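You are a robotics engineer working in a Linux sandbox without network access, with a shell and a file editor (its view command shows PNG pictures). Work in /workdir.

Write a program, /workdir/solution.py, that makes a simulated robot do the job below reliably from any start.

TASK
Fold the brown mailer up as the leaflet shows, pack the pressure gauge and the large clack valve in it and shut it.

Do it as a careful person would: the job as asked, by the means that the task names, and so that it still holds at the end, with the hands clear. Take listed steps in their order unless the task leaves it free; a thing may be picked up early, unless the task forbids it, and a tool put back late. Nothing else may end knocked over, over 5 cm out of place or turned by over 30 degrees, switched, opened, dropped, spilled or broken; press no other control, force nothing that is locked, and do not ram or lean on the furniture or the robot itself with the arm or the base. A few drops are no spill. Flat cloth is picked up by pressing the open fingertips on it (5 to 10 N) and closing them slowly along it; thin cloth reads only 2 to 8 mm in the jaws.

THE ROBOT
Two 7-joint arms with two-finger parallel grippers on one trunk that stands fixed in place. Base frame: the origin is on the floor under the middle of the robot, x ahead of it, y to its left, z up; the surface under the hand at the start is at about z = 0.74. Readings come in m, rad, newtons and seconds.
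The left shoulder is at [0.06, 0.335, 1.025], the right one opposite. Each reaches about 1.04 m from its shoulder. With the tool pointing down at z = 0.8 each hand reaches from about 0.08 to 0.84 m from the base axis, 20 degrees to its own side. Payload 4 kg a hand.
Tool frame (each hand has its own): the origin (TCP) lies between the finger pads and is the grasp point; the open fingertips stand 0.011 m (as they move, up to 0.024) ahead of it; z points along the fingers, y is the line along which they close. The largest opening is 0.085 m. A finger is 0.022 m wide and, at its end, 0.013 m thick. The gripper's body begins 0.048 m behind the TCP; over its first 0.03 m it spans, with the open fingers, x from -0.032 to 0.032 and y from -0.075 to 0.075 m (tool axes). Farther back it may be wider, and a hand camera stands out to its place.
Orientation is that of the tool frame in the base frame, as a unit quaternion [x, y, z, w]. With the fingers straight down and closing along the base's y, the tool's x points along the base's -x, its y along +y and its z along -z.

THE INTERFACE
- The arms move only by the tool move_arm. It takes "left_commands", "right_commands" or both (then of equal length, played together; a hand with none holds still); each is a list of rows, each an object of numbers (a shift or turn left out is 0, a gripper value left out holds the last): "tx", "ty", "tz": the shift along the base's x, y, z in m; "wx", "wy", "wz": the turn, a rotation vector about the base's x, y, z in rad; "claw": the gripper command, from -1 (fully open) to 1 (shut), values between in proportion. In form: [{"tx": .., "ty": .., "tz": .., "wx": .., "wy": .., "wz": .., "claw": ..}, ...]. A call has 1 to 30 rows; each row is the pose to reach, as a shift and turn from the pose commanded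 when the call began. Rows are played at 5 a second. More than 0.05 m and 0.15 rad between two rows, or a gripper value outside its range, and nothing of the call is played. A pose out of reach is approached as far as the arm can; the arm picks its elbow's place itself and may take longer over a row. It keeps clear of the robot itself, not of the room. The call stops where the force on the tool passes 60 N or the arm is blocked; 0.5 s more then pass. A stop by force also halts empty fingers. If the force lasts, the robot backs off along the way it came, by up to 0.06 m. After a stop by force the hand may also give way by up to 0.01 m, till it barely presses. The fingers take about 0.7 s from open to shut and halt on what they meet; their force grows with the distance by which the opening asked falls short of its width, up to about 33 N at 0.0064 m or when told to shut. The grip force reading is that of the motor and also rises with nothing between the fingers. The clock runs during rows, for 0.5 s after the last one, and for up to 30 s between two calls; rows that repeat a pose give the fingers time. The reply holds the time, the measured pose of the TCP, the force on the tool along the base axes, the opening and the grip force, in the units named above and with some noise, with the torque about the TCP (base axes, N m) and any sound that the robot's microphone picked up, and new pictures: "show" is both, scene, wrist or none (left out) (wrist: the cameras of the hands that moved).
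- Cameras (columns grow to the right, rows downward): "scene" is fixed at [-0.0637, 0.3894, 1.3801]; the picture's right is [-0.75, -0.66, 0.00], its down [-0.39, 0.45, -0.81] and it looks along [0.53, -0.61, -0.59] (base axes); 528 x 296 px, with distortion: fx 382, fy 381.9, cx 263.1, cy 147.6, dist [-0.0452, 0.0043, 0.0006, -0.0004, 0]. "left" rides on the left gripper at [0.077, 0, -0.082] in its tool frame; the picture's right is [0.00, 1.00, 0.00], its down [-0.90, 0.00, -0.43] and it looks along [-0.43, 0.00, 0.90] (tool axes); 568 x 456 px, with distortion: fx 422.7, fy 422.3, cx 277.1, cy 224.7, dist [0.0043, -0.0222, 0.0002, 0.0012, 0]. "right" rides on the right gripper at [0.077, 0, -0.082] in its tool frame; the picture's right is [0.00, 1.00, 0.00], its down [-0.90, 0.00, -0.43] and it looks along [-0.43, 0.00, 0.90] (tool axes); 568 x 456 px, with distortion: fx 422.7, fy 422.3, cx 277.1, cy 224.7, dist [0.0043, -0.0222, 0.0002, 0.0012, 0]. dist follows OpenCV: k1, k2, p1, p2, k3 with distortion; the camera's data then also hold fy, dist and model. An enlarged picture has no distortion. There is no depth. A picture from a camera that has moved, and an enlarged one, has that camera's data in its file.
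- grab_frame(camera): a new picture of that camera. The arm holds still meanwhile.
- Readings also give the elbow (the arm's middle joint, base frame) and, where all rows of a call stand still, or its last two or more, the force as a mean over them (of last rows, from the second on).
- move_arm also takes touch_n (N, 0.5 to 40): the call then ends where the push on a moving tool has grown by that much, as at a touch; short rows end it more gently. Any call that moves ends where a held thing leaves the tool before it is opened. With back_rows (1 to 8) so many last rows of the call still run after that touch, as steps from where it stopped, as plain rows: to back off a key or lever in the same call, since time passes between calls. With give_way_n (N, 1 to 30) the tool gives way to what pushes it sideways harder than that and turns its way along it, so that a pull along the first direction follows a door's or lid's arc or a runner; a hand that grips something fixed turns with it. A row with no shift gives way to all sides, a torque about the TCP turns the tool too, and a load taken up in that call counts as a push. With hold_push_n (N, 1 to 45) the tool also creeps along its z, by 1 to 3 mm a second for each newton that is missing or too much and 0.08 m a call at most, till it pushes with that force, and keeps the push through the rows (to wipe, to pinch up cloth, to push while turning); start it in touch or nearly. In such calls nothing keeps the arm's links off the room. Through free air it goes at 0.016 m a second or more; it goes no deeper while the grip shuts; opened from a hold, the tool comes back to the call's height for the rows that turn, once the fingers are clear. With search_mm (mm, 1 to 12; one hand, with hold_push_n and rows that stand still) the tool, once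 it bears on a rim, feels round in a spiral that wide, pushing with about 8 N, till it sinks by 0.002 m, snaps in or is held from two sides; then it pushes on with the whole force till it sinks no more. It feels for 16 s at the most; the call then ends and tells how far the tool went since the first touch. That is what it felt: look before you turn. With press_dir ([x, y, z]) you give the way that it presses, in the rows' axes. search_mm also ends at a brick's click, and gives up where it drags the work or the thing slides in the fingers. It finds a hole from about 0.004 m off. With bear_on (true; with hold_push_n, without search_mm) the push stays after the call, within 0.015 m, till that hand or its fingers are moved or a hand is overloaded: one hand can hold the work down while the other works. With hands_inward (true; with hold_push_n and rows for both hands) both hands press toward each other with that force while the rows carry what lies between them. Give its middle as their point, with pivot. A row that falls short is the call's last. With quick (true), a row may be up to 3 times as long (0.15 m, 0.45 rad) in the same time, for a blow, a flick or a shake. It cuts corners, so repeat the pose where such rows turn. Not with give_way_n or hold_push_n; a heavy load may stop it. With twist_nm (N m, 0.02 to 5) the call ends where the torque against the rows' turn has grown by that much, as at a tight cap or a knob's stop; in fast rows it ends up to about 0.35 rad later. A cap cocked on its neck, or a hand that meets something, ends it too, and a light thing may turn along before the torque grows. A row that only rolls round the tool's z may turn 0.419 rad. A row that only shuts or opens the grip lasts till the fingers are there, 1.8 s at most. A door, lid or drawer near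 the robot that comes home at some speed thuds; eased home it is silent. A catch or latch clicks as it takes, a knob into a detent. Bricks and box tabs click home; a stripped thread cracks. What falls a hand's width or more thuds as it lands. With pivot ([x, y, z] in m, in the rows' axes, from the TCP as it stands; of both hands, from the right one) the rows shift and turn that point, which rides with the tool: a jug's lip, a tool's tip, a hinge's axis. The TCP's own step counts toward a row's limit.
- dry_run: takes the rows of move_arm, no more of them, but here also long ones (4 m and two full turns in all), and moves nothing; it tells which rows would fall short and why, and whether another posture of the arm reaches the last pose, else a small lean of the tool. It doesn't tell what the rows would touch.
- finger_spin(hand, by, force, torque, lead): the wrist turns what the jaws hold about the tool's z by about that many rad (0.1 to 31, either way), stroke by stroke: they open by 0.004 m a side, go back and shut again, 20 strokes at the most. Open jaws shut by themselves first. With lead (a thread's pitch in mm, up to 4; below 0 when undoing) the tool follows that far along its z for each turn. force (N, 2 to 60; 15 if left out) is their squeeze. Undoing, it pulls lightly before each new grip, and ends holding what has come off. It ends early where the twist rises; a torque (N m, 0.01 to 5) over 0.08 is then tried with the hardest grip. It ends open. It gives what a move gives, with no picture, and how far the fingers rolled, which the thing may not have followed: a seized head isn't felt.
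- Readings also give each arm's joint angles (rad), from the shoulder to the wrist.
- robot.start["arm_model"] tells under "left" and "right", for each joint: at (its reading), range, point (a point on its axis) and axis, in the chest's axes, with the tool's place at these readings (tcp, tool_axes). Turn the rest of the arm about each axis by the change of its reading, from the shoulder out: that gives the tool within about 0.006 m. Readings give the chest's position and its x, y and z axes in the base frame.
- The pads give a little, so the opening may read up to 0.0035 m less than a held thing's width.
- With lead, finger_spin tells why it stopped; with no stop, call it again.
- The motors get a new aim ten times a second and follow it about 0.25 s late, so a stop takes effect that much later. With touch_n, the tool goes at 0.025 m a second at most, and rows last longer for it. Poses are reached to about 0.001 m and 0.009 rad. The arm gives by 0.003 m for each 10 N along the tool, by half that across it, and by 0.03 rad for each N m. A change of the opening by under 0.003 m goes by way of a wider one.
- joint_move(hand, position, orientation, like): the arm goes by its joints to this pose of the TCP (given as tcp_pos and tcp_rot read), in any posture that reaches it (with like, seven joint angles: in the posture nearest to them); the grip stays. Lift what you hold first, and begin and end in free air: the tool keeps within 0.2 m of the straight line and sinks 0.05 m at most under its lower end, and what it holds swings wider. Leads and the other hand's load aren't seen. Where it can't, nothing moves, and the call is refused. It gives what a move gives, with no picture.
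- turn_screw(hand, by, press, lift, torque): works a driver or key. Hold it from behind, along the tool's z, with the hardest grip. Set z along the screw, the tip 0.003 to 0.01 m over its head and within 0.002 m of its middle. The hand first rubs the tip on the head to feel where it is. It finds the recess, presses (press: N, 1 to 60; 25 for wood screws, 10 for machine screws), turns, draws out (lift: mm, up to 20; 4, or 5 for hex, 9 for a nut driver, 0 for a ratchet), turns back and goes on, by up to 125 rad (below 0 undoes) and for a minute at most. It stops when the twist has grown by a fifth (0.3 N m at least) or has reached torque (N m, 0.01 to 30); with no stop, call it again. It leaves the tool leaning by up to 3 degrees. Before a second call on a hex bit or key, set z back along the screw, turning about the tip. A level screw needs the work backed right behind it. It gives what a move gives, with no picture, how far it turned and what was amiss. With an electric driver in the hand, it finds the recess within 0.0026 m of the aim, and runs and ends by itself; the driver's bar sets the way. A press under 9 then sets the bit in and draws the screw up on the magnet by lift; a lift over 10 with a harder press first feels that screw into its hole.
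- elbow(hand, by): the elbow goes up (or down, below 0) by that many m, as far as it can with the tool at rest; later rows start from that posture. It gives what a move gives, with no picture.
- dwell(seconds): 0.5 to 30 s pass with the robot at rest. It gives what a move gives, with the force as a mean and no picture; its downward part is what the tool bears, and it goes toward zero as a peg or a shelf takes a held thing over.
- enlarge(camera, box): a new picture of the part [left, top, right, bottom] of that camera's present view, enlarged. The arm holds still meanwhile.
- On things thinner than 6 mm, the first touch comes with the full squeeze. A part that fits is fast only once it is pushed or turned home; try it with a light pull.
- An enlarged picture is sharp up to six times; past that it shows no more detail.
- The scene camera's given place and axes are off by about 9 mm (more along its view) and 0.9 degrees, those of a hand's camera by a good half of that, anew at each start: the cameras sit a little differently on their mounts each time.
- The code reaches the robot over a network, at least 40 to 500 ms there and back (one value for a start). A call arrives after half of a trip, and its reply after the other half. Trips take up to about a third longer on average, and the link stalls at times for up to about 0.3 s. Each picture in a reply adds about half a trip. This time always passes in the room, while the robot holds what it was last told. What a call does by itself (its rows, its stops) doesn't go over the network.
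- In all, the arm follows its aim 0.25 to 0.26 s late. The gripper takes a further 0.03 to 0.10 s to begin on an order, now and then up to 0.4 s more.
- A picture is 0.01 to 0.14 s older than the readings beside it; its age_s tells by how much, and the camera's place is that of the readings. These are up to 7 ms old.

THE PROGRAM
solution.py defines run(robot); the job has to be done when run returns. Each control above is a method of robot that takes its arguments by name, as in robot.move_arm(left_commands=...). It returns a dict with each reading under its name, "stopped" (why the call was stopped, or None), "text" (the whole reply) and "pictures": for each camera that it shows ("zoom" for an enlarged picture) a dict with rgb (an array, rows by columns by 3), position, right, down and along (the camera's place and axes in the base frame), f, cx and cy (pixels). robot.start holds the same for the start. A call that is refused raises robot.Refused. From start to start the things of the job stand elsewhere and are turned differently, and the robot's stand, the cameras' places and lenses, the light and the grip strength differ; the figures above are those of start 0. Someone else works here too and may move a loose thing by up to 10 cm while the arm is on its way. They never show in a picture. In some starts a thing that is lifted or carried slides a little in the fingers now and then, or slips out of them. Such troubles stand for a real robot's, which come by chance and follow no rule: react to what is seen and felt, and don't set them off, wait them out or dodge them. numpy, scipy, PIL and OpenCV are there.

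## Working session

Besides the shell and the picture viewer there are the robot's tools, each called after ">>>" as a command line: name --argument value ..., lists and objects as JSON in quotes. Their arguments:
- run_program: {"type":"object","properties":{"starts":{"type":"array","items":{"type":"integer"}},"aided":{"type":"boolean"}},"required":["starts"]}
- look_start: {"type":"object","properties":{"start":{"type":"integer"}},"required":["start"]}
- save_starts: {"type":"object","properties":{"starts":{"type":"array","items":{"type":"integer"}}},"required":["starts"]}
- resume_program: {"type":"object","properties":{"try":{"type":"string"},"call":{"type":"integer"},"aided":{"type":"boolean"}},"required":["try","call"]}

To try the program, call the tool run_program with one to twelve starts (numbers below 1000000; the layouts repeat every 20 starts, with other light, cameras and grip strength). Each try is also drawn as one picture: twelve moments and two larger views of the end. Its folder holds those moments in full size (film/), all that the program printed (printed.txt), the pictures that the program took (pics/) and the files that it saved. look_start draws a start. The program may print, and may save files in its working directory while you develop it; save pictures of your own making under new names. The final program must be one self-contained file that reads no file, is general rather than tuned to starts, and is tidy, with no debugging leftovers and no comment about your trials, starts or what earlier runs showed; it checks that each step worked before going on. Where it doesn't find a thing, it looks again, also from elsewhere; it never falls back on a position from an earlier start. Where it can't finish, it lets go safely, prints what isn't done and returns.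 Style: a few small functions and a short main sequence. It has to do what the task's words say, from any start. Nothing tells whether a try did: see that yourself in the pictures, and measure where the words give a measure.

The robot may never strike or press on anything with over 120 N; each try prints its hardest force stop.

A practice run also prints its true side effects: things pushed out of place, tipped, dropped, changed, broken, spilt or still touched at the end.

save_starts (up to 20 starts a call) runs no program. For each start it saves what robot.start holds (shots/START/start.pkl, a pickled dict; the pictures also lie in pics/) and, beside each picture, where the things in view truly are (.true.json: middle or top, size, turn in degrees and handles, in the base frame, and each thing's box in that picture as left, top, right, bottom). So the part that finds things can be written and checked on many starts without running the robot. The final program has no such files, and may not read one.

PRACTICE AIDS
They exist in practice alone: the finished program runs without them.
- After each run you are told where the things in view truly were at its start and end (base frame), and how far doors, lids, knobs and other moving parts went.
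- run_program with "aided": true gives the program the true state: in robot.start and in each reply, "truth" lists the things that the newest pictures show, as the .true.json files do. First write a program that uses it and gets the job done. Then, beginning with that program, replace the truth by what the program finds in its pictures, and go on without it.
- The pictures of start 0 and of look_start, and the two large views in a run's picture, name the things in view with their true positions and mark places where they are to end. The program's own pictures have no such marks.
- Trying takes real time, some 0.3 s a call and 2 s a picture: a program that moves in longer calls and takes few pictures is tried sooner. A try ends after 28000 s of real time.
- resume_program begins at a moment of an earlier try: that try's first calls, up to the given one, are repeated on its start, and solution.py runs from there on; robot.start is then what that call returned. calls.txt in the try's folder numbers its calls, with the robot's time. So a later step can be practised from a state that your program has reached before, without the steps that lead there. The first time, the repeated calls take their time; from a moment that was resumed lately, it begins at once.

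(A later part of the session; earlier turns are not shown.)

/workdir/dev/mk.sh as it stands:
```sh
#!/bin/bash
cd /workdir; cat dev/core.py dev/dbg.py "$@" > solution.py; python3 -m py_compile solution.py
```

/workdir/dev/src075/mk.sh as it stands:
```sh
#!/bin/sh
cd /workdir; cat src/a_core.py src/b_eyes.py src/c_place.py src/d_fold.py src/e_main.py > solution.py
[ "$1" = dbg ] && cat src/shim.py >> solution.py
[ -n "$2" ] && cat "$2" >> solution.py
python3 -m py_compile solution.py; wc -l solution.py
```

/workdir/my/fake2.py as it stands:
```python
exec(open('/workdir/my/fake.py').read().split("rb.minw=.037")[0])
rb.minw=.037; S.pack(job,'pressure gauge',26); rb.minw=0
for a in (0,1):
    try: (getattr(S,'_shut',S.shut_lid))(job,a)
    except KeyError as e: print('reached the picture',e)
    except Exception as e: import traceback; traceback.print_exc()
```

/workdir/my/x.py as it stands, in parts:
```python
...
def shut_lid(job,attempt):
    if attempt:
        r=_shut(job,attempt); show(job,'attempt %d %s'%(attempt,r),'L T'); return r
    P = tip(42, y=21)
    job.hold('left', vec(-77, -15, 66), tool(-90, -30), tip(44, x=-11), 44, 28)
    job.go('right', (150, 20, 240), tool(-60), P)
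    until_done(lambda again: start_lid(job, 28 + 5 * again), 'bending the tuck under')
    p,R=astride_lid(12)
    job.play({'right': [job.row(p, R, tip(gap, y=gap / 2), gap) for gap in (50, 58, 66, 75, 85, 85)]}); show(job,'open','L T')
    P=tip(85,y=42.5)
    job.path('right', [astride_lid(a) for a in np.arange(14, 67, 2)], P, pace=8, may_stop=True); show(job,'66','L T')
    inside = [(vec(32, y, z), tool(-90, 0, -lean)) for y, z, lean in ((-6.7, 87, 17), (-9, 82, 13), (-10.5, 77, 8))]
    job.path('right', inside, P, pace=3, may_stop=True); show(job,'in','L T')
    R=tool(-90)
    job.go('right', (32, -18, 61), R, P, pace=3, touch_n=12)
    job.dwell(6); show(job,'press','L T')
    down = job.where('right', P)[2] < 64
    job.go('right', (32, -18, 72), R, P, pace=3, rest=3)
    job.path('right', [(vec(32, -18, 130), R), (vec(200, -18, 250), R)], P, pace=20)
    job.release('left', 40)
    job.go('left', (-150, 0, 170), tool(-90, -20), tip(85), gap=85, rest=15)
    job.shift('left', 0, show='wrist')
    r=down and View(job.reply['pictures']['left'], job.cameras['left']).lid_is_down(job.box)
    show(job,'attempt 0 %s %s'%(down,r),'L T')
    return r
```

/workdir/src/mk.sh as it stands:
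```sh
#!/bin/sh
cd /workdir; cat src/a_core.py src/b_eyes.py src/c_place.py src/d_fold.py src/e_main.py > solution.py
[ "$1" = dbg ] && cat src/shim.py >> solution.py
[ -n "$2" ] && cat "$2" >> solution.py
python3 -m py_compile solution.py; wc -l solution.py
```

```bash
cd /workdir && sed -i "s/job.hold('left', vec(-77, -15, 66), tool(-90, -30), tip(44, x=-11), 44, 28)/job.hold('left', vec(-79, -15, 66), tool(-90, -30), tip(44, x=-11), 44, 28)/" src/d_fold.py && grep -n "vec(-79" src/d_fold.py && src/mk.sh && awk 'length>120{print FILENAME": "FNR" too long"}' solution.py; python3 -m pyflakes solution.py 2>&1 | head; python3 - <<'E'
import ast,re
s=open('/workdir/solution.py').read(); t=ast.parse(s)
names=[n.name for n in ast.walk(t) if isinstance(n,(ast.FunctionDef,ast.ClassDef))]+[x.id for n in t.body if isinstance(n,ast.Assign) for g in n.targets for x in ast.walk(g) if isinstance(x,ast.Name)]
print('unused:',[n for n in names if len(re.findall(r'\b'+n+r'\b',s))<2])
print('open/pickle/truth:',re.findall(r'open\(|pickle|truth',s)); print([l.strip() for l in s.split('\n') if '#' in l and '----' not in l])
E
python3 my/fake2.py 2>&1 | grep -v -i -E 'warn|ret|return' ; cp solution.py dev/sol084_final.py; mkdir -p dev/src084 && cp src/*.py dev/src084/
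```

```text
393:    job.hold('left', vec(-79, -15, 66), tool(-90, -30), tip(44, x=-11), 44, 28)
1150 solution.py
python3.13: No module named pyflakes
unused: ['run']
open/pickle/truth: []
["# Right half of the blank: each panel's parent, the place of its crease, and its corners. The lid lies toward +Y.", "# Each thing's width across its x, and its look from above: discs and bars, each with its pinkness and warmth over wood.", '# Flat card is pinker than wood, the foot of a wall also warmer and darker: weights and limits for such a step.', "for height in (0, 1.3):  # Level with the table's top, the finger may catch on the table's own edge."]
```

>>> run_program --starts '[112,113,114,115,116,117,118,119,120,121,122,123]'

```text
start 112: the program ran to its end; ended at 780 s after 313 calls; force stops 0; side effects: none; picture: runs/084_start112/film.png
truly, at the start (base frame, m): brown mailer middle [0.452, -0.174, 0.741], turned -1.0 degrees; pressure gauge middle [0.456, 0.136, 0.748], turned 130.0 degrees; brown mailer inside top [0.452, -0.17, 0.743], turned -1.0 degrees; large clack valve middle [0.314, 0.161, 0.749], turned -113.0 degrees; whistle bowl middle [0.477, 0.295, 0.799], turned -90.0 degrees; whistle bell middle [0.483, 0.365, 0.773], turned -90.0 degrees; whistle disc middle [0.409, 0.293, 0.758], turned -90.0 degrees; brown mailer front wall middle [0.45, -0.256, 0.741], turned to 0.0 degrees (shut 90.0, open 0.0); brown mailer tuck flap middle [0.458, 0.065, 0.741], turned to -0.0 degrees (shut 90.0, open 0.0); brown mailer right front ear middle [0.553, -0.257, 0.741], turned to -0.0 degrees (shut 90.0, open 0.0); valve bonnet middle [0.413, 0.415, 0.768], turned -90.0 degrees; brown mailer left front ear middle [0.348, -0.252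, 0.741], turned to -0.0 degrees (shut 90.0, open 0.0); brown mailer right outer wall middle [0.566, -0.177, 0.741], turned to -0.0 degrees (shut 90.0, open 0.0); brown mailer left outer wall middle [0.338, -0.172, 0.741], turned to -0.0 degrees (shut 90.0, open 0.0); brown mailer right lid wing middle [0.55, -0.014, 0.741], turned to 0.0 degrees (shut 90.0, open 0.0); brown mailer right wall top middle [0.6, -0.178, 0.741], turned to -0.0 degrees (shut 90.0, open 0.0)
truly, at the end (base frame, m): brown mailer middle [0.388, -0.13, 0.741], turned -89.0 degrees; brown mailer left wall top middle [0.386, -0.05, 0.803], turned to 85.3 degrees (shut 90.0, open 0.0); brown mailer left lid wing middle [0.387, -0.058, 0.779], turned to 90.0 degrees (shut 90.0, open 0.0); brown mailer left outer wall middle [0.386, -0.047, 0.772], turned to 89.6 degrees (shut 90.0, open 0.0); brown mailer left inner wall middle [0.387, -0.054, 0.773], turned to 94.0 degrees (shut 90.0, open 0.0); brown mailer lid middle [0.388, -0.13, 0.801], turned to 90.4 degrees (shut 90.0, open 0.0); brown mailer tuck flap middle [0.338, -0.131, 0.773], turned to 89.1 degrees (shut 90.0, open 0.0); brown mailer back wall middle [0.438, -0.13, 0.772], turned to 91.2 degrees (shut 90.0, open 0.0); brown mailer front wall middle [0.334, -0.131, 0.772], turned to 86.6 degrees (shut 90.0, open 0.0); brown mailer right wall top middle [0.389, -0.211, 0.803], turned to 88.3 degrees (shut 90.0, open 0.0); brown mailer right front ear middle [0.358, -0.211, 0.772], turned to 89.4 degrees (shut 90.0, open 0.0); brown mailer right outer wall middle [0.389, -0.214, 0.772], turned to 89.5 degrees (shut 90.0, open 0.0); brown mailer right inner wall middle [0.389, -0.207, 0.773], turned to 91.0 degrees (shut 90.0, open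 0.0); whistle bell middle [0.483, 0.365, 0.773], turned -90.0 degrees; green t-shirt middle [0.407, -0.659, 0.773]
truly, parts that move: brown mailer front wall turns from 90 (shut) to 0 (open) degrees: 0 at the start, -0.1 to 147.1 on the way, 86.6 at the end; brown mailer tuck flap turns from 90 (shut) to 0 (open) degrees: -0 at the start, -0 to 111.4 on the way, 89.1 at the end; brown mailer right front ear turns from 90 (shut) to 0 (open) degrees: -0 at the start, -27.9 to 150.4 on the way, 89.4 at the end; brown mailer left front ear turns from 90 (shut) to 0 (open) degrees: -0 at the start, -27.9 to 151.7 on the way, 89.4 at the end; brown mailer right outer wall turns from 90 (shut) to 0 (open) degrees: -0 at the start, -0 to 90.4 on the way, 89.5 at the end; brown mailer left outer wall turns from 90 (shut) to 0 (open) degrees: -0 at the start, -0.8 to 90.4 on the way, 89.6 at the end; brown mailer right lid wing turns from 90 (shut) to 0 (open) degrees: 0 at the start, 0 to 156.4 on the way, 89.5 at the end; brown mailer right wall top turns from 90 (shut) to 0 (open) degrees: -0 at the start, -1.5 to 98.1 on the way, 88.3 at the end
The mailer is folded, packed and shut.

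start 113: the program ran to its end; ended at 733 s after 304 calls; force stops 0; side effects: none; picture: runs/084_start113/film.png
truly, at the start (base frame, m): brown mailer middle [0.322, -0.256, 0.741], turned -76.0 degrees; pressure gauge middle [0.383, 0.017, 0.748], turned 147.0 degrees; large clack valve middle [0.477, -0.002, 0.749], turned -37.0 degrees; green t-shirt middle [0.407, -0.709, 0.773]; brown mailer left inner wall middle [0.277, -0.081, 0.741], turned to -0.0 degrees (shut 90.0, open 0.0); brown mailer right inner wall middle [0.367, -0.431, 0.741], turned to -0.0 degrees (shut 90.0, open 0.0); brown mailer left back ear middle [0.375, -0.136, 0.741], turned to 0.0 degrees (shut 90.0, open 0.0); brown mailer left wall top middle [0.286, -0.112, 0.741], turned to -0.0 degrees (shut 90.0, open 0.0); brown mailer left lid wing middle [0.456, -0.124, 0.741], turned to 0.0 degrees (shut 90.0, open 0.0); brown mailer left outer wall middle [0.294, -0.145, 0.741], turned to -0.0 degrees (shut 90.0, open 0.0); brown mailer right wall top middle [0.359, -0.399, 0.741], turned to -0.0 degrees (shut 90.0, open 0.0); brown mailer right outer wall middle [0.351, -0.366, 0.741], turned to -0.0 degrees (shut 90.0, open 0.0); brown mailer right lid wing middle [0.503, -0.307, 0.741], turned to 0.0 degrees (shut 90.0, open 0.0); brown mailer back wall middle [0.402, -0.235, 0.741], turned to -0.0 degrees (shut 90.0, open 0.0); whistle bowl middle [0.477, 0.245, 0.799], turned -90.0 degrees; brown mailer left front ear middle [0.219, -0.176, 0.741], turned to -0.0 degrees (shut 90.0, open 0.0)
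truly, at the end (base frame, m): brown mailer middle [0.399, -0.131, 0.741], turned -91.0 degrees; brown mailer left wall top middle [0.4, -0.051, 0.803], turned to 84.7 degrees (shut 90.0, open 0.0); brown mailer left outer wall middle [0.4, -0.048, 0.772], turned to 89.6 degrees (shut 90.0, open 0.0); brown mailer left lid wing middle [0.401, -0.06, 0.779], turned to 91.2 degrees (shut 90.0, open 0.0); brown mailer left inner wall middle [0.4, -0.055, 0.773], turned to 94.6 degrees (shut 90.0, open 0.0); brown mailer lid middle [0.399, -0.131, 0.801], turned to 90.6 degrees (shut 90.0, open 0.0); brown mailer tuck flap middle [0.35, -0.13, 0.772], turned to 88.9 degrees (shut 90.0, open 0.0); brown mailer back wall middle [0.449, -0.132, 0.772], turned to 91.3 degrees (shut 90.0, open 0.0); brown mailer front wall middle [0.345, -0.13, 0.772], turned to 86.5 degrees (shut 90.0, open 0.0); brown mailer right wall top middle [0.397, -0.211, 0.803], turned to 90.0 degrees (shut 90.0, open 0.0); brown mailer right front ear middle [0.366, -0.211, 0.772], turned to 89.4 degrees (shut 90.0, open 0.0); brown mailer right outer wall middle [0.397, -0.215, 0.772], turned to 89.5 degrees (shut 90.0, open 0.0); brown mailer right inner wall middle [0.397, -0.208, 0.773], turned to 89.4 degrees (shut 90.0, open 0.0); green t-shirt middle [0.407, -0.709, 0.773]
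truly, parts that move: brown mailer left inner wall turns from 90 (shut) to 0 (open) degrees: -0 at the start, -0 to 99.3 on the way, 94.6 at the end; brown mailer right inner wall turns from 90 (shut) to 0 (open) degrees: -0 at the start, -0 to 102.5 on the way, 89.4 at the end; brown mailer left back ear turns from 90 (shut) to 0 (open) degrees: 0 at the start, -27.8 to 151.4 on the way, 89.5 at the end; brown mailer left wall top turns from 90 (shut) to 0 (open) degrees: -0 at the start, -1.1 to 97.7 on the way, 84.7 at the end; brown mailer left lid wing turns from 90 (shut) to 0 (open) degrees: 0 at the start, 0 to 172 on the way, 91.2 at the end; brown mailer left outer wall turns from 90 (shut) to 0 (open) degrees: -0 at the start, -0.6 to 90.4 on the way, 89.6 at the end; brown mailer right wall top turns from 90 (shut) to 0 (open) degrees: -0 at the start, -1 to 97.9 on the way, 90 at the end; brown mailer right outer wall turns from 90 (shut) to 0 (open) degrees: -0 at the start, -0.1 to 90.4 on the way, 89.5 at the end
The mailer is folded, packed and shut.

start 114: the program ran to its end; ended at 803 s after 307 calls; force stops 0; side effects: none; picture: runs/084_start114/film.png
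truly, at the start (base frame, m): brown mailer middle [0.494, -0.078, 0.741], turned 163.0 degrees; pressure gauge middle [0.422, 0.115, 0.748], turned -173.0 degrees; brown mailer inside top [0.493, -0.081, 0.743], turned 163.0 degrees; large clack valve middle [0.507, 0.274, 0.749], turned 156.0 degrees; brown mailer back wall middle [0.47, -0.156, 0.741], turned to -0.0 degrees (shut 90.0, open 0.0); brown mailer right back ear middle [0.373, -0.126, 0.741], turned to 0.0 degrees (shut 90.0, open 0.0); brown mailer right outer wall middle [0.385, -0.045, 0.741], turned to -0.0 degrees (shut 90.0, open 0.0); brown mailer lid middle [0.448, -0.233, 0.741], turned to -0.0 degrees (shut 90.0, open 0.0); brown mailer right lid wing middle [0.357, -0.207, 0.741], turned to 0.0 degrees (shut 90.0, open 0.0); brown mailer right wall top middle [0.352, -0.036, 0.741], turned to -0.0 degrees (shut 90.0, open 0.0); brown mailer left back ear middle [0.569, -0.184, 0.741], turned to 0.0 degrees (shut 90.0, open 0.0); brown mailer front wall middle [0.517, 0.001, 0.741], turned to 0.0 degrees (shut 90.0, open 0.0); whistle bowl middle [0.527, 0.395, 0.799], turned -90.0 degrees; brown mailer right front ear middle [0.418, 0.029, 0.741], turned to -0.0 degrees (shut 90.0, open 0.0); brown mailer right inner wall middle [0.32, -0.026, 0.741], turned to -0.0 degrees (shut 90.0, open 0.0); brown mailer left outer wall middle [0.603, -0.11, 0.741], turned to -0.0 degrees (shut 90.0, open 0.0)
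truly, at the end (base frame, m): brown mailer middle [0.435, -0.126, 0.741], turned -92.0 degrees; brown mailer left wall top middle [0.438, -0.046, 0.803], turned to 84.1 degrees (shut 90.0, open 0.0); brown mailer left outer wall middle [0.439, -0.043, 0.772], turned to 89.6 degrees (shut 90.0, open 0.0); brown mailer left lid wing middle [0.439, -0.054, 0.778], turned to 89.5 degrees (shut 90.0, open 0.0); brown mailer left inner wall middle [0.438, -0.05, 0.774], turned to 95.2 degrees (shut 90.0, open 0.0); brown mailer left front ear middle [0.407, -0.045, 0.772], turned to 89.4 degrees (shut 90.0, open 0.0); brown mailer lid middle [0.435, -0.126, 0.8], turned to 91.3 degrees (shut 90.0, open 0.0); brown mailer back wall middle [0.486, -0.128, 0.772], turned to 91.3 degrees (shut 90.0, open 0.0); brown mailer tuck flap middle [0.386, -0.124, 0.771], turned to 88.1 degrees (shut 90.0, open 0.0); brown mailer front wall middle [0.382, -0.124, 0.772], turned to 86.0 degrees (shut 90.0, open 0.0); brown mailer right wall top middle [0.432, -0.207, 0.803], turned to 85.4 degrees (shut 90.0, open 0.0); brown mailer right front ear middle [0.401, -0.205, 0.772], turned to 89.4 degrees (shut 90.0, open 0.0); brown mailer right outer wall middle [0.432, -0.21, 0.772], turned to 89.6 degrees (shut 90.0, open 0.0); brown mailer right inner wall middle [0.432, -0.203, 0.773], turned to 93.9 degrees (shut 90.0, open 0.0); green t-shirt middle [0.457, -0.559, 0.773]; whistle disc middle [0.459, 0.393, 0.758], turned -90.0 degrees
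truly, parts that move: brown mailer back wall turns from 90 (shut) to 0 (open) degrees: -0 at the start, -0.1 to 147.8 on the way, 91.3 at the end; brown mailer right back ear turns from 90 (shut) to 0 (open) degrees: 0 at the start, -27.6 to 152.3 on the way, 89.4 at the end; brown mailer right outer wall turns from 90 (shut) to 0 (open) degrees: -0 at the start, -0 to 90.4 on the way, 89.6 at the end; brown mailer lid turns from 90 (shut) to 0 (open) degrees: -0 at the start, -0.7 to 91.4 on the way, 91.3 at the end; brown mailer right lid wing turns from 90 (shut) to 0 (open) degrees: 0 at the start, -0.1 to 152.6 on the way, 89 at the end; brown mailer right wall top turns from 90 (shut) to 0 (open) degrees: -0 at the start, -0.9 to 98.2 on the way, 85.4 at the end; brown mailer left back ear turns from 90 (shut) to 0 (open) degrees: 0 at the start, -27.6 to 151.6 on the way, 89.5 at the end; brown mailer front wall turns from 90 (shut) to 0 (open) degrees: 0 at the start, -0.4 to 146.8 on the way, 86 at the end
The mailer is folded, packed and shut.

start 115: the program ran to its end; ended at 796 s after 277 calls; force stops 0; side effects: none; picture: runs/084_start115/film.png
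truly, at the start (base frame, m): brown mailer middle [0.47, -0.014, 0.741], turned -147.0 degrees; pressure gauge middle [0.364, 0.203, 0.748], turned -159.0 degrees; brown mailer inside top [0.472, -0.018, 0.743], turned -147.0 degrees; large clack valve middle [0.505, 0.201, 0.749], turned -108.0 degrees; whistle bowl middle [0.477, 0.345, 0.799], turned -90.0 degrees; whistle bell middle [0.483, 0.415, 0.773], turned -90.0 degrees; whistle disc middle [0.409, 0.343, 0.758], turned -90.0 degrees; copper washer middle [0.413, 0.4, 0.759], turned -90.0 degrees; valve bonnet middle [0.413, 0.465, 0.768], turned -90.0 degrees; spacer sleeve middle [0.483, 0.48, 0.771], turned -90.0 degrees; brown mailer back wall middle [0.515, -0.083, 0.741], turned to -0.0 degrees (shut 90.0, open 0.0); brown mailer right back ear middle [0.428, -0.138, 0.741], turned to 0.0 degrees (shut 90.0, open 0.0); brown mailer right outer wall middle [0.374, -0.076, 0.741], turned to -0.0 degrees (shut 90.0, open 0.0); brown mailer right wall top middle [0.346, -0.095, 0.741], turned to -0.0 degrees (shut 90.0, open 0.0); brown mailer front wall middle [0.426, 0.054, 0.741], turned to 0.0 degrees (shut 90.0, open 0.0); brown mailer lid middle [0.558, -0.151, 0.741], turned to -0.0 degrees (shut 90.0, open 0.0)
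truly, at the end (base frame, m): brown mailer middle [0.395, -0.121, 0.741], turned -91.0 degrees; brown mailer left wall top middle [0.397, -0.041, 0.803], turned to 85.2 degrees (shut 90.0, open 0.0); brown mailer left outer wall middle [0.397, -0.038, 0.772], turned to 89.6 degrees (shut 90.0, open 0.0); brown mailer left lid wing middle [0.398, -0.05, 0.779], turned to 92.9 degrees (shut 90.0, open 0.0); brown mailer left inner wall middle [0.397, -0.045, 0.773], turned to 94.1 degrees (shut 90.0, open 0.0); brown mailer left front ear middle [0.366, -0.04, 0.772], turned to 89.4 degrees (shut 90.0, open 0.0); brown mailer lid middle [0.395, -0.121, 0.801], turned to 90.1 degrees (shut 90.0, open 0.0); brown mailer tuck flap middle [0.346, -0.12, 0.773], turned to 89.3 degrees (shut 90.0, open 0.0); brown mailer back wall middle [0.446, -0.122, 0.772], turned to 91.3 degrees (shut 90.0, open 0.0); brown mailer front wall middle [0.342, -0.12, 0.772], turned to 86.2 degrees (shut 90.0, open 0.0); brown mailer right wall top middle [0.393, -0.201, 0.803], turned to 87.5 degrees (shut 90.0, open 0.0); brown mailer right front ear middle [0.362, -0.2, 0.772], turned to 89.4 degrees (shut 90.0, open 0.0); brown mailer right outer wall middle [0.393, -0.205, 0.772], turned to 89.5 degrees (shut 90.0, open 0.0); brown mailer right inner wall middle [0.393, -0.198, 0.773], turned to 91.8 degrees (shut 90.0, open 0.0); whistle disc middle [0.409, 0.343, 0.758], turned -90.0 degrees; whistle bowl middle [0.477, 0.345, 0.799], turned -90.0 degrees
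truly, parts that move: brown mailer back wall turns from 90 (shut) to 0 (open) degrees: -0 at the start, -0.1 to 147.3 on the way, 91.3 at the end; brown mailer right back ear turns from 90 (shut) to 0 (open) degrees: 0 at the start, -26.1 to 152.9 on the way, 89.4 at the end; brown mailer right outer wall turns from 90 (shut) to 0 (open) degrees: -0 at the start, -0 to 90.4 on the way, 89.5 at the end; brown mailer right wall top turns from 90 (shut) to 0 (open) degrees: -0 at the start, -1 to 97.5 on the way, 87.5 at the end; brown mailer front wall turns from 90 (shut) to 0 (open) degrees: 0 at the start, -0.1 to 146.9 on the way, 86.2 at the end; brown mailer lid turns from 90 (shut) to 0 (open) degrees: -0 at the start, -1 to 90.2 on the way, 90.1 at the end; brown mailer right front ear turns from 90 (shut) to 0 (open) degrees: -0 at the start, -27.9 to 151.7 on the way, 89.4 at the end; brown mailer right lid wing turns from 90 (shut) to 0 (open) degrees: 0 at the start, 0 to 155 on the way, 90 at the end
The mailer is folded, packed and shut.

start 116: the program ran to its end; ended at 846 s after 292 calls; force stops 0; side effects: none; picture: runs/084_start116/film.png
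truly, at the start (base frame, m): brown mailer middle [0.507, 0.086, 0.741], turned -159.0 degrees; pressure gauge middle [0.309, 0.223, 0.748], turned -138.0 degrees; brown mailer inside top [0.509, 0.082, 0.743], turned -159.0 degrees; large clack valve middle [0.415, 0.283, 0.749], turned -162.0 degrees; whistle bowl middle [0.527, 0.445, 0.799], turned -90.0 degrees; whistle bell middle [0.533, 0.515, 0.773], turned -90.0 degrees; whistle disc middle [0.459, 0.443, 0.758], turned -90.0 degrees; copper washer middle [0.463, 0.5, 0.759], turned -90.0 degrees; valve bonnet middle [0.463, 0.565, 0.768], turned -90.0 degrees; brown mailer right inner wall middle [0.339, 0.021, 0.741], turned to -0.0 degrees (shut 90.0, open 0.0); brown mailer right wall top middle [0.369, 0.032, 0.741], turned to -0.0 degrees (shut 90.0, open 0.0); brown mailer right back ear middle [0.441, -0.026, 0.741], turned to 0.0 degrees (shut 90.0, open 0.0); spacer sleeve middle [0.533, 0.58, 0.771], turned -90.0 degrees; brown mailer right outer wall middle [0.401, 0.045, 0.741], turned to -0.0 degrees (shut 90.0, open 0.0); brown mailer right lid wing middle [0.478, -0.1, 0.741], turned to 0.0 degrees (shut 90.0, open 0.0); brown mailer right front ear middle [0.383, 0.124, 0.741], turned to -0.0 degrees (shut 90.0, open 0.0)
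truly, at the end (base frame, m): brown mailer left wall top middle [0.43, -0.054, 0.803], turned to 86.8 degrees (shut 90.0, open 0.0); brown mailer left outer wall middle [0.43, -0.051, 0.772], turned to 89.6 degrees (shut 90.0, open 0.0); brown mailer left lid wing middle [0.43, -0.063, 0.779], turned to 92.4 degrees (shut 90.0, open 0.0); brown mailer left inner wall middle [0.43, -0.058, 0.773], turned to 92.5 degrees (shut 90.0, open 0.0); brown mailer lid middle [0.427, -0.134, 0.801], turned to 90.3 degrees (shut 90.0, open 0.0); brown mailer tuck flap middle [0.378, -0.132, 0.773], turned to 89.2 degrees (shut 90.0, open 0.0); brown mailer back wall middle [0.478, -0.136, 0.772], turned to 91.3 degrees (shut 90.0, open 0.0); brown mailer front wall middle [0.374, -0.132, 0.772], turned to 87.1 degrees (shut 90.0, open 0.0); brown mailer right wall top middle [0.424, -0.214, 0.803], turned to 83.5 degrees (shut 90.0, open 0.0); brown mailer right front ear middle [0.394, -0.213, 0.772], turned to 89.4 degrees (shut 90.0, open 0.0); brown mailer right outer wall middle [0.424, -0.218, 0.772], turned to 89.6 degrees (shut 90.0, open 0.0); brown mailer right inner wall middle [0.424, -0.21, 0.774], turned to 95.8 degrees (shut 90.0, open 0.0); green t-shirt middle [0.457, -0.509, 0.773]; mailer leaflet middle [0.823, -0.102, 0.873], turned -87.0 degrees
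truly, parts that move: brown mailer right inner wall turns from 90 (shut) to 0 (open) degrees: -0 at the start, -0 to 106 on the way, 95.8 at the end; brown mailer right wall top turns from 90 (shut) to 0 (open) degrees: -0 at the start, -1.5 to 98.2 on the way, 83.5 at the end; brown mailer right back ear turns from 90 (shut) to 0 (open) degrees: 0 at the start, -26.2 to 151 on the way, 89.4 at the end; brown mailer right outer wall turns from 90 (shut) to 0 (open) degrees: -0 at the start, -0.1 to 90.4 on the way, 89.6 at the end; brown mailer right lid wing turns from 90 (shut) to 0 (open) degrees: 0 at the start, 0 to 155 on the way, 90 at the end; brown mailer right front ear turns from 90 (shut) to 0 (open) degrees: -0 at the start, -27.9 to 152 on the way, 89.4 at the end; brown mailer front wall turns from 90 (shut) to 0 (open) degrees: 0 at the start, -0.1 to 147 on the way, 87.1 at the end; brown mailer back wall turns from 90 (shut) to 0 (open) degrees: -0 at the start, -0.2 to 147.3 on the way, 91.3 at the end
The mailer is folded, packed and shut.

start 117: the program ran to its end; ended at 805 s after 294 calls; force stops 0; side effects: none; picture: runs/084_start117/film.png
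truly, at the start (base frame, m): brown mailer middle [0.461, -0.059, 0.741], turned 178.0 degrees; pressure gauge middle [0.38, 0.208, 0.748], turned -45.0 degrees; brown mailer inside top [0.461, -0.063, 0.743], turned 178.0 degrees; large clack valve middle [0.545, 0.112, 0.749], turned 165.0 degrees; whistle bowl middle [0.527, 0.345, 0.799], turned -90.0 degrees; whistle bell middle [0.533, 0.415, 0.773], turned -90.0 degrees; whistle disc middle [0.459, 0.343, 0.758], turned -90.0 degrees; copper washer middle [0.463, 0.4, 0.759], turned -90.0 degrees; valve bonnet middle [0.463, 0.465, 0.768], turned -90.0 degrees; spacer sleeve middle [0.533, 0.48, 0.771], turned -90.0 degrees; brown mailer back wall middle [0.459, -0.141, 0.741], turned to -0.0 degrees (shut 90.0, open 0.0); brown mailer right back ear middle [0.356, -0.136, 0.741], turned to 0.0 degrees (shut 90.0, open 0.0); brown mailer lid middle [0.456, -0.221, 0.741], turned to -0.0 degrees (shut 90.0, open 0.0); brown mailer right lid wing middle [0.362, -0.218, 0.741], turned to 0.0 degrees (shut 90.0, open 0.0); brown mailer left back ear middle [0.561, -0.143, 0.741], turned to 0.0 degrees (shut 90.0, open 0.0); brown mailer right outer wall middle [0.347, -0.055, 0.741], turned to -0.0 degrees (shut 90.0, open 0.0)
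truly, at the end (base frame, m): brown mailer left wall top middle [0.43, -0.049, 0.803], turned to 81.8 degrees (shut 90.0, open 0.0); brown mailer left lid wing middle [0.431, -0.058, 0.779], turned to 91.6 degrees (shut 90.0, open 0.0); brown mailer left outer wall middle [0.431, -0.046, 0.772], turned to 89.6 degrees (shut 90.0, open 0.0); brown mailer left front ear middle [0.399, -0.048, 0.772], turned to 89.4 degrees (shut 90.0, open 0.0); brown mailer lid middle [0.427, -0.129, 0.801], turned to 90.0 degrees (shut 90.0, open 0.0); brown mailer tuck flap middle [0.378, -0.127, 0.773], turned to 89.3 degrees (shut 90.0, open 0.0); brown mailer back wall middle [0.478, -0.132, 0.772], turned to 91.3 degrees (shut 90.0, open 0.0); brown mailer front wall middle [0.373, -0.127, 0.772], turned to 85.0 degrees (shut 90.0, open 0.0); brown mailer right wall top middle [0.424, -0.21, 0.803], turned to 89.1 degrees (shut 90.0, open 0.0); brown mailer right front ear middle [0.392, -0.208, 0.772], turned to 89.4 degrees (shut 90.0, open 0.0); brown mailer right lid wing middle [0.425, -0.201, 0.779], turned to 91.6 degrees (shut 90.0, open 0.0); brown mailer right outer wall middle [0.424, -0.213, 0.772], turned to 89.5 degrees (shut 90.0, open 0.0); brown mailer right inner wall middle [0.424, -0.206, 0.773], turned to 90.2 degrees (shut 90.0, open 0.0); whistle disc middle [0.459, 0.343, 0.758], turned -90.0 degrees; whistle bowl middle [0.527, 0.345, 0.799], turned -90.0 degrees; green t-shirt middle [0.457, -0.609, 0.773]
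truly, parts that move: brown mailer back wall turns from 90 (shut) to 0 (open) degrees: -0 at the start, -0.1 to 147.6 on the way, 91.3 at the end; brown mailer right back ear turns from 90 (shut) to 0 (open) degrees: 0 at the start, -26.9 to 148 on the way, 89.4 at the end; brown mailer lid turns from 90 (shut) to 0 (open) degrees: -0 at the start, -0.8 to 90 on the way, 90 at the end; brown mailer right lid wing turns from 90 (shut) to 0 (open) degrees: 0 at the start, 0 to 157.8 on the way, 91.6 at the end; brown mailer left back ear turns from 90 (shut) to 0 (open) degrees: 0 at the start, -26.9 to 148.1 on the way, 89.5 at the end; brown mailer right outer wall turns from 90 (shut) to 0 (open) degrees: -0 at the start, -0.1 to 90.4 on the way, 89.5 at the end; brown mailer left lid wing turns from 90 (shut) to 0 (open) degrees: 0 at the start, 0 to 172 on the way, 91.6 at the end; brown mailer right wall top turns from 90 (shut) to 0 (open) degrees: -0 at the start, -1.5 to 95.7 on the way, 89.1 at the end
The mailer is folded, packed and shut.

start 118: the program ran to its end; ended at 795 s after 325 calls; force stops 0; side effects: none; picture: runs/084_start118/film.png
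truly, at the start (base frame, m): brown mailer middle [0.506, -0.248, 0.741], turned 6.0 degrees; pressure gauge middle [0.479, 0.139, 0.748], turned -64.0 degrees; brown mailer inside top [0.506, -0.244, 0.743], turned 6.0 degrees; large clack valve middle [0.556, 0.101, 0.749], turned -138.0 degrees; brown mailer tuck flap middle [0.482, -0.011, 0.741], turned to -0.0 degrees (shut 90.0, open 0.0); brown mailer left front ear middle [0.413, -0.339, 0.741], turned to -0.0 degrees (shut 90.0, open 0.0); brown mailer left outer wall middle [0.393, -0.26, 0.741], turned to -0.0 degrees (shut 90.0, open 0.0); brown mailer front wall middle [0.515, -0.33, 0.741], turned to 0.0 degrees (shut 90.0, open 0.0); whistle bowl middle [0.527, 0.245, 0.799], turned -90.0 degrees; brown mailer left wall top middle [0.359, -0.264, 0.741], turned to -0.0 degrees (shut 90.0, open 0.0); brown mailer lid middle [0.489, -0.087, 0.741], turned to -0.0 degrees (shut 90.0, open 0.0); whistle disc middle [0.459, 0.243, 0.758], turned -90.0 degrees; brown mailer left lid wing middle [0.396, -0.097, 0.741], turned to 0.0 degrees (shut 90.0, open 0.0); brown mailer left inner wall middle [0.326, -0.267, 0.741], turned to -0.0 degrees (shut 90.0, open 0.0); brown mailer left back ear middle [0.396, -0.179, 0.741], turned to 0.0 degrees (shut 90.0, open 0.0); brown mailer right lid wing middle [0.583, -0.077, 0.741], turned to 0.0 degrees (shut 90.0, open 0.0)
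truly, at the end (base frame, m): brown mailer left wall top middle [0.43, -0.043, 0.803], turned to 83.5 degrees (shut 90.0, open 0.0); brown mailer left outer wall middle [0.431, -0.039, 0.772], turned to 89.6 degrees (shut 90.0, open 0.0); brown mailer left lid wing middle [0.432, -0.053, 0.778], turned to 94.2 degrees (shut 90.0, open 0.0); brown mailer left front ear middle [0.399, -0.043, 0.772], turned to 89.4 degrees (shut 90.0, open 0.0); brown mailer lid middle [0.43, -0.123, 0.8], turned to 91.3 degrees (shut 90.0, open 0.0); brown mailer back wall middle [0.481, -0.123, 0.772], turned to 91.3 degrees (shut 90.0, open 0.0); brown mailer tuck flap middle [0.381, -0.123, 0.771], turned to 88.1 degrees (shut 90.0, open 0.0); brown mailer front wall middle [0.376, -0.122, 0.772], turned to 85.0 degrees (shut 90.0, open 0.0); brown mailer right wall top middle [0.429, -0.203, 0.803], turned to 86.2 degrees (shut 90.0, open 0.0); brown mailer right front ear middle [0.397, -0.203, 0.772], turned to 89.4 degrees (shut 90.0, open 0.0); brown mailer right outer wall middle [0.429, -0.207, 0.772], turned to 89.5 degrees (shut 90.0, open 0.0); brown mailer right inner wall middle [0.429, -0.199, 0.773], turned to 93.1 degrees (shut 90.0, open 0.0); whistle disc middle [0.459, 0.243, 0.758], turned -90.0 degrees; whistle bowl middle [0.527, 0.245, 0.799], turned -90.0 degrees; copper washer middle [0.463, 0.3, 0.759], turned -90.0 degrees; whistle bell middle [0.533, 0.315, 0.773], turned -90.0 degrees
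truly, parts that move: brown mailer tuck flap turns from 90 (shut) to 0 (open) degrees: -0 at the start, -0 to 111 on the way, 88.1 at the end; brown mailer left front ear turns from 90 (shut) to 0 (open) degrees: -0 at the start, -26.9 to 147.8 on the way, 89.4 at the end; brown mailer left outer wall turns from 90 (shut) to 0 (open) degrees: -0 at the start, -0.5 to 90.7 on the way, 89.6 at the end; brown mailer front wall turns from 90 (shut) to 0 (open) degrees: 0 at the start, -0.1 to 146.1 on the way, 85 at the end; brown mailer left wall top turns from 90 (shut) to 0 (open) degrees: -0 at the start, -0.9 to 95.4 on the way, 83.5 at the end; brown mailer lid turns from 90 (shut) to 0 (open) degrees: -0 at the start, -1.3 to 91.4 on the way, 91.3 at the end; brown mailer left lid wing turns from 90 (shut) to 0 (open) degrees: 0 at the start, -0.1 to 172 on the way, 94.2 at the end; brown mailer left inner wall turns from 90 (shut) to 0 (open) degrees: -0 at the start, -0 to 108.5 on the way, 95.8 at the end
The mailer is folded, packed and shut.

start 119: the program ran to its end; ended at 769 s after 283 calls; force stops 0; side effects: none; picture: runs/084_start119/film.png
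truly, at the start (base frame, m): brown mailer middle [0.379, -0.126, 0.741], turned -103.0 degrees; pressure gauge middle [0.532, 0.273, 0.748], turned -160.0 degrees; brown mailer inside top [0.383, -0.127, 0.743], turned -103.0 degrees; large clack valve middle [0.506, 0.15, 0.749], turned 0.0 degrees; whistle bowl middle [0.527, 0.395, 0.799], turned -90.0 degrees; whistle disc middle [0.459, 0.393, 0.758], turned -90.0 degrees; whistle bell middle [0.533, 0.465, 0.773], turned -90.0 degrees; copper washer middle [0.463, 0.45, 0.759], turned -90.0 degrees; brown mailer back wall middle [0.459, -0.145, 0.741], turned to -0.0 degrees (shut 90.0, open 0.0); brown mailer right back ear middle [0.434, -0.244, 0.741], turned to 0.0 degrees (shut 90.0, open 0.0); brown mailer right outer wall middle [0.353, -0.237, 0.741], turned to -0.0 degrees (shut 90.0, open 0.0); brown mailer lid middle [0.537, -0.164, 0.741], turned to -0.0 degrees (shut 90.0, open 0.0); brown mailer right lid wing middle [0.515, -0.256, 0.741], turned to 0.0 degrees (shut 90.0, open 0.0); brown mailer right wall top middle [0.345, -0.27, 0.741], turned to -0.0 degrees (shut 90.0, open 0.0); brown mailer left inner wall middle [0.421, 0.05, 0.741], turned to -0.0 degrees (shut 90.0, open 0.0); brown mailer front wall middle [0.3, -0.107, 0.741], turned to 0.0 degrees (shut 90.0, open 0.0)
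truly, at the end (base frame, m): brown mailer middle [0.428, -0.132, 0.741], turned -91.0 degrees; brown mailer left wall top middle [0.429, -0.051, 0.803], turned to 83.3 degrees (shut 90.0, open 0.0); brown mailer left outer wall middle [0.43, -0.048, 0.772], turned to 89.6 degrees (shut 90.0, open 0.0); brown mailer left lid wing middle [0.43, -0.06, 0.778], turned to 90.2 degrees (shut 90.0, open 0.0); brown mailer left inner wall middle [0.429, -0.055, 0.774], turned to 96.0 degrees (shut 90.0, open 0.0); brown mailer lid middle [0.428, -0.132, 0.801], turned to 90.9 degrees (shut 90.0, open 0.0); brown mailer tuck flap middle [0.379, -0.13, 0.772], turned to 88.6 degrees (shut 90.0, open 0.0); brown mailer front wall middle [0.374, -0.13, 0.772], turned to 86.7 degrees (shut 90.0, open 0.0); brown mailer back wall middle [0.478, -0.133, 0.772], turned to 91.3 degrees (shut 90.0, open 0.0); brown mailer right wall top middle [0.426, -0.212, 0.803], turned to 86.4 degrees (shut 90.0, open 0.0); brown mailer right front ear middle [0.395, -0.211, 0.772], turned to 89.4 degrees (shut 90.0, open 0.0); brown mailer right outer wall middle [0.426, -0.215, 0.772], turned to 89.5 degrees (shut 90.0, open 0.0); brown mailer right lid wing middle [0.427, -0.203, 0.778], turned to 90.4 degrees (shut 90.0, open 0.0); brown mailer right inner wall middle [0.426, -0.208, 0.773], turned to 92.9 degrees (shut 90.0, open 0.0); green t-shirt middle [0.457, -0.559, 0.773]; whistle disc middle [0.459, 0.393, 0.758], turned -90.0 degrees
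truly, parts that move: brown mailer back wall turns from 90 (shut) to 0 (open) degrees: -0 at the start, -0.1 to 147.8 on the way, 91.3 at the end; brown mailer right back ear turns from 90 (shut) to 0 (open) degrees: 0 at the start, -27.7 to 151.9 on the way, 89.4 at the end; brown mailer right outer wall turns from 90 (shut) to 0 (open) degrees: -0 at the start, -0.1 to 90.4 on the way, 89.5 at the end; brown mailer lid turns from 90 (shut) to 0 (open) degrees: -0 at the start, -1.1 to 91 on the way, 90.9 at the end; brown mailer right lid wing turns from 90 (shut) to 0 (open) degrees: 0 at the start, -0.2 to 155.5 on the way, 90.4 at the end; brown mailer right wall top turns from 90 (shut) to 0 (open) degrees: -0 at the start, -1.1 to 97.8 on the way, 86.4 at the end; brown mailer left inner wall turns from 90 (shut) to 0 (open) degrees: -0 at the start, -0 to 104 on the way, 96 at the end; brown mailer front wall turns from 90 (shut) to 0 (open) degrees: 0 at the start, 0 to 146.8 on the way, 86.7 at the end
The mailer is folded, packed and shut.

start 120: the program ran to its end; ended at 701 s after 286 calls; force stops 0; side effects: none; picture: runs/084_start120/film.png
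truly, at the start (base frame, m): brown mailer middle [0.367, -0.15, 0.741], turned -93.0 degrees; pressure gauge middle [0.497, 0.061, 0.748], turned 55.0 degrees; brown mailer inside top [0.371, -0.15, 0.743], turned -93.0 degrees; large clack valve middle [0.482, 0.149, 0.749], turned -31.0 degrees; whistle bowl middle [0.477, 0.345, 0.799], turned -90.0 degrees; whistle disc middle [0.409, 0.343, 0.758], turned -90.0 degrees; whistle bell middle [0.483, 0.415, 0.773], turned -90.0 degrees; brown mailer left inner wall middle [0.378, 0.031, 0.741], turned to -0.0 degrees (shut 90.0, open 0.0); brown mailer right back ear middle [0.442, -0.257, 0.741], turned to 0.0 degrees (shut 90.0, open 0.0); brown mailer right lid wing middle [0.524, -0.253, 0.741], turned to 0.0 degrees (shut 90.0, open 0.0); copper washer middle [0.413, 0.4, 0.759], turned -90.0 degrees; brown mailer left wall top middle [0.376, -0.002, 0.741], turned to -0.0 degrees (shut 90.0, open 0.0); brown mailer back wall middle [0.449, -0.154, 0.741], turned to -0.0 degrees (shut 90.0, open 0.0); brown mailer lid middle [0.53, -0.159, 0.741], turned to -0.0 degrees (shut 90.0, open 0.0); brown mailer left back ear middle [0.454, -0.052, 0.741], turned to 0.0 degrees (shut 90.0, open 0.0); brown mailer right outer wall middle [0.361, -0.263, 0.741], turned to -0.0 degrees (shut 90.0, open 0.0)
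truly, at the end (base frame, m): brown mailer middle [0.386, -0.129, 0.741], turned -91.0 degrees; brown mailer left wall top middle [0.388, -0.048, 0.803], turned to 85.4 degrees (shut 90.0, open 0.0); brown mailer left lid wing middle [0.388, -0.056, 0.779], turned to 89.1 degrees (shut 90.0, open 0.0); brown mailer left outer wall middle [0.388, -0.045, 0.772], turned to 89.6 degrees (shut 90.0, open 0.0); brown mailer left inner wall middle [0.388, -0.052, 0.773], turned to 93.9 degrees (shut 90.0, open 0.0); brown mailer lid middle [0.386, -0.129, 0.801], turned to 90.1 degrees (shut 90.0, open 0.0); brown mailer tuck flap middle [0.337, -0.127, 0.773], turned to 89.4 degrees (shut 90.0, open 0.0); brown mailer back wall middle [0.437, -0.13, 0.772], turned to 91.3 degrees (shut 90.0, open 0.0); brown mailer front wall middle [0.332, -0.127, 0.772], turned to 86.5 degrees (shut 90.0, open 0.0); brown mailer right wall top middle [0.384, -0.209, 0.803], turned to 89.8 degrees (shut 90.0, open 0.0); brown mailer right front ear middle [0.353, -0.208, 0.772], turned to 89.4 degrees (shut 90.0, open 0.0); brown mailer right lid wing middle [0.385, -0.2, 0.779], turned to 91.3 degrees (shut 90.0, open 0.0); brown mailer right outer wall middle [0.384, -0.212, 0.772], turned to 89.5 degrees (shut 90.0, open 0.0); brown mailer right inner wall middle [0.384, -0.205, 0.773], turned to 89.5 degrees (shut 90.0, open 0.0); whistle bowl middle [0.477, 0.345, 0.799], turned -90.0 degrees; green t-shirt middle [0.407, -0.609, 0.773]
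truly, parts that move: brown mailer left inner wall turns from 90 (shut) to 0 (open) degrees: -0 at the start, -0 to 108.6 on the way, 93.9 at the end; brown mailer right back ear turns from 90 (shut) to 0 (open) degrees: 0 at the start, -27.8 to 151.4 on the way, 89.4 at the end; brown mailer right lid wing turns from 90 (shut) to 0 (open) degrees: 0 at the start, 0 to 157.7 on the way, 91.3 at the end; brown mailer left wall top turns from 90 (shut) to 0 (open) degrees: -0 at the start, -1.5 to 97.7 on the way, 85.4 at the end; brown mailer back wall turns from 90 (shut) to 0 (open) degrees: -0 at the start, -0 to 148.1 on the way, 91.3 at the end; brown mailer lid turns from 90 (shut) to 0 (open) degrees: -0 at the start, -0.8 to 90.1 on the way, 90.1 at the end; brown mailer left back ear turns from 90 (shut) to 0 (open) degrees: 0 at the start, -27.8 to 153.1 on the way, 89.5 at the end; brown mailer right outer wall turns from 90 (shut) to 0 (open) degrees: -0 at the start, -0 to 90.3 on the way, 89.5 at the end
The mailer is folded, packed and shut.

start 121: the program ran to its end; ended at 691 s after 265 calls; force stops 0; side effects: none; picture: runs/084_start121/film.png
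truly, at the start (base frame, m): brown mailer middle [0.432, -0.122, 0.741], turned -120.0 degrees; pressure gauge middle [0.436, 0.228, 0.748], turned -113.0 degrees; brown mailer inside top [0.436, -0.124, 0.743], turned -120.0 degrees; large clack valve middle [0.585, 0.238, 0.749], turned -48.0 degrees; brown mailer back wall middle [0.503, -0.164, 0.741], turned to -0.0 degrees (shut 90.0, open 0.0); brown mailer lid middle [0.573, -0.204, 0.741], turned to -0.0 degrees (shut 90.0, open 0.0); brown mailer left back ear middle [0.554, -0.074, 0.741], turned to 0.0 degrees (shut 90.0, open 0.0); brown mailer right back ear middle [0.45, -0.251, 0.741], turned to 0.0 degrees (shut 90.0, open 0.0); brown mailer left lid wing middle [0.62, -0.123, 0.741], turned to 0.0 degrees (shut 90.0, open 0.0); brown mailer right lid wing middle [0.525, -0.286, 0.741], turned to 0.0 degrees (shut 90.0, open 0.0); whistle bowl middle [0.527, 0.395, 0.799], turned -90.0 degrees; brown mailer tuck flap middle [0.639, -0.243, 0.741], turned to -0.0 degrees (shut 90.0, open 0.0); brown mailer left outer wall middle [0.49, -0.024, 0.741], turned to -0.0 degrees (shut 90.0, open 0.0); brown mailer right outer wall middle [0.375, -0.22, 0.741], turned to -0.0 degrees (shut 90.0, open 0.0); whistle disc middle [0.459, 0.393, 0.758], turned -90.0 degrees; brown mailer left wall top middle [0.507, 0.005, 0.741], turned to -0.0 degrees (shut 90.0, open 0.0)
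truly, at the end (base frame, m): brown mailer middle [0.433, -0.13, 0.741], turned -92.0 degrees; brown mailer left wall top middle [0.436, -0.05, 0.803], turned to 83.7 degrees (shut 90.0, open 0.0); brown mailer left outer wall middle [0.436, -0.046, 0.772], turned to 89.6 degrees (shut 90.0, open 0.0); brown mailer left lid wing middle [0.437, -0.06, 0.778], turned to 95.1 degrees (shut 90.0, open 0.0); brown mailer left inner wall middle [0.436, -0.053, 0.774], turned to 95.6 degrees (shut 90.0, open 0.0); brown mailer left front ear middle [0.405, -0.049, 0.772], turned to 89.4 degrees (shut 90.0, open 0.0); brown mailer lid middle [0.434, -0.13, 0.801], turned to 91.0 degrees (shut 90.0, open 0.0); brown mailer tuck flap middle [0.384, -0.128, 0.772], turned to 88.5 degrees (shut 90.0, open 0.0); brown mailer front wall middle [0.38, -0.128, 0.772], turned to 85.7 degrees (shut 90.0, open 0.0); brown mailer back wall middle [0.484, -0.131, 0.772], turned to 91.3 degrees (shut 90.0, open 0.0); brown mailer right wall top middle [0.431, -0.21, 0.803], turned to 81.0 degrees (shut 90.0, open 0.0); brown mailer right front ear middle [0.4, -0.209, 0.772], turned to 89.4 degrees (shut 90.0, open 0.0); brown mailer right outer wall middle [0.431, -0.213, 0.772], turned to 89.6 degrees (shut 90.0, open 0.0); brown mailer right inner wall middle [0.431, -0.206, 0.774], turned to 98.3 degrees (shut 90.0, open 0.0); green t-shirt middle [0.457, -0.559, 0.773]; whistle disc middle [0.459, 0.393, 0.758], turned -90.0 degrees
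truly, parts that move: brown mailer back wall turns from 90 (shut) to 0 (open) degrees: -0 at the start, -0 to 147.9 on the way, 91.3 at the end; brown mailer lid turns from 90 (shut) to 0 (open) degrees: -0 at the start, -1.2 to 91 on the way, 91 at the end; brown mailer left back ear turns from 90 (shut) to 0 (open) degrees: 0 at the start, -27.7 to 153.7 on the way, 89.5 at the end; brown mailer right back ear turns from 90 (shut) to 0 (open) degrees: 0 at the start, -27.7 to 151.7 on the way, 89.4 at the end; brown mailer left lid wing turns from 90 (shut) to 0 (open) degrees: 0 at the start, 0 to 172 on the way, 95.1 at the end; brown mailer right lid wing turns from 90 (shut) to 0 (open) degrees: 0 at the start, 0 to 153.6 on the way, 89 at the end; brown mailer tuck flap turns from 90 (shut) to 0 (open) degrees: -0 at the start, -0 to 112.9 on the way, 88.5 at the end; brown mailer left outer wall turns from 90 (shut) to 0 (open) degrees: -0 at the start, -0.4 to 90.4 on the way, 89.6 at the end
The mailer is folded, packed and shut.

start 122: the program ran to its end; ended at 846 s after 305 calls; force stops 0; side effects: none; picture: runs/084_start122/film.png
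truly, at the start (base frame, m): brown mailer middle [0.353, -0.259, 0.741], turned -111.0 degrees; pressure gauge middle [0.372, 0.082, 0.748], turned -174.0 degrees; brown mailer inside top [0.357, -0.261, 0.743], turned -111.0 degrees; large clack valve middle [0.431, 0.149, 0.749], turned 23.0 degrees; brown mailer back wall middle [0.43, -0.288, 0.741], turned to -0.0 degrees (shut 90.0, open 0.0); brown mailer lid middle [0.505, -0.317, 0.741], turned to -0.0 degrees (shut 90.0, open 0.0); whistle bowl middle [0.527, 0.245, 0.799], turned -90.0 degrees; brown mailer right back ear middle [0.392, -0.383, 0.741], turned to 0.0 degrees (shut 90.0, open 0.0); brown mailer right lid wing middle [0.472, -0.405, 0.741], turned to 0.0 degrees (shut 90.0, open 0.0); brown mailer left back ear middle [0.465, -0.192, 0.741], turned to 0.0 degrees (shut 90.0, open 0.0); brown mailer left lid wing middle [0.539, -0.228, 0.741], turned to 0.0 degrees (shut 90.0, open 0.0); brown mailer tuck flap middle [0.577, -0.344, 0.741], turned to -0.0 degrees (shut 90.0, open 0.0); brown mailer right outer wall middle [0.313, -0.366, 0.741], turned to -0.0 degrees (shut 90.0, open 0.0); whistle disc middle [0.459, 0.243, 0.758], turned -90.0 degrees; brown mailer left outer wall middle [0.394, -0.152, 0.741], turned to -0.0 degrees (shut 90.0, open 0.0); brown mailer right wall top middle [0.301, -0.397, 0.741], turned to -0.0 degrees (shut 90.0, open 0.0)
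truly, at the end (base frame, m): brown mailer left wall top middle [0.434, -0.043, 0.803], turned to 86.5 degrees (shut 90.0, open 0.0); brown mailer left outer wall middle [0.434, -0.039, 0.772], turned to 89.6 degrees (shut 90.0, open 0.0); brown mailer left lid wing middle [0.435, -0.053, 0.779], turned to 95.3 degrees (shut 90.0, open 0.0); brown mailer left inner wall middle [0.434, -0.047, 0.773], turned to 92.8 degrees (shut 90.0, open 0.0); brown mailer left front ear middle [0.403, -0.042, 0.772], turned to 89.4 degrees (shut 90.0, open 0.0); brown mailer lid middle [0.431, -0.123, 0.801], turned to 90.7 degrees (shut 90.0, open 0.0); brown mailer tuck flap middle [0.382, -0.121, 0.772], turned to 88.7 degrees (shut 90.0, open 0.0); brown mailer back wall middle [0.481, -0.125, 0.772], turned to 91.3 degrees (shut 90.0, open 0.0); brown mailer front wall middle [0.377, -0.121, 0.772], turned to 85.5 degrees (shut 90.0, open 0.0); brown mailer right wall top middle [0.427, -0.203, 0.802], turned to 91.4 degrees (shut 90.0, open 0.0); brown mailer right front ear middle [0.396, -0.202, 0.772], turned to 89.4 degrees (shut 90.0, open 0.0); brown mailer right outer wall middle [0.427, -0.206, 0.772], turned to 89.5 degrees (shut 90.0, open 0.0); brown mailer right inner wall middle [0.428, -0.199, 0.773], turned to 88.0 degrees (shut 90.0, open 0.0); whistle parts board middle [0.499, 0.415, 0.753], turned -90.0 degrees
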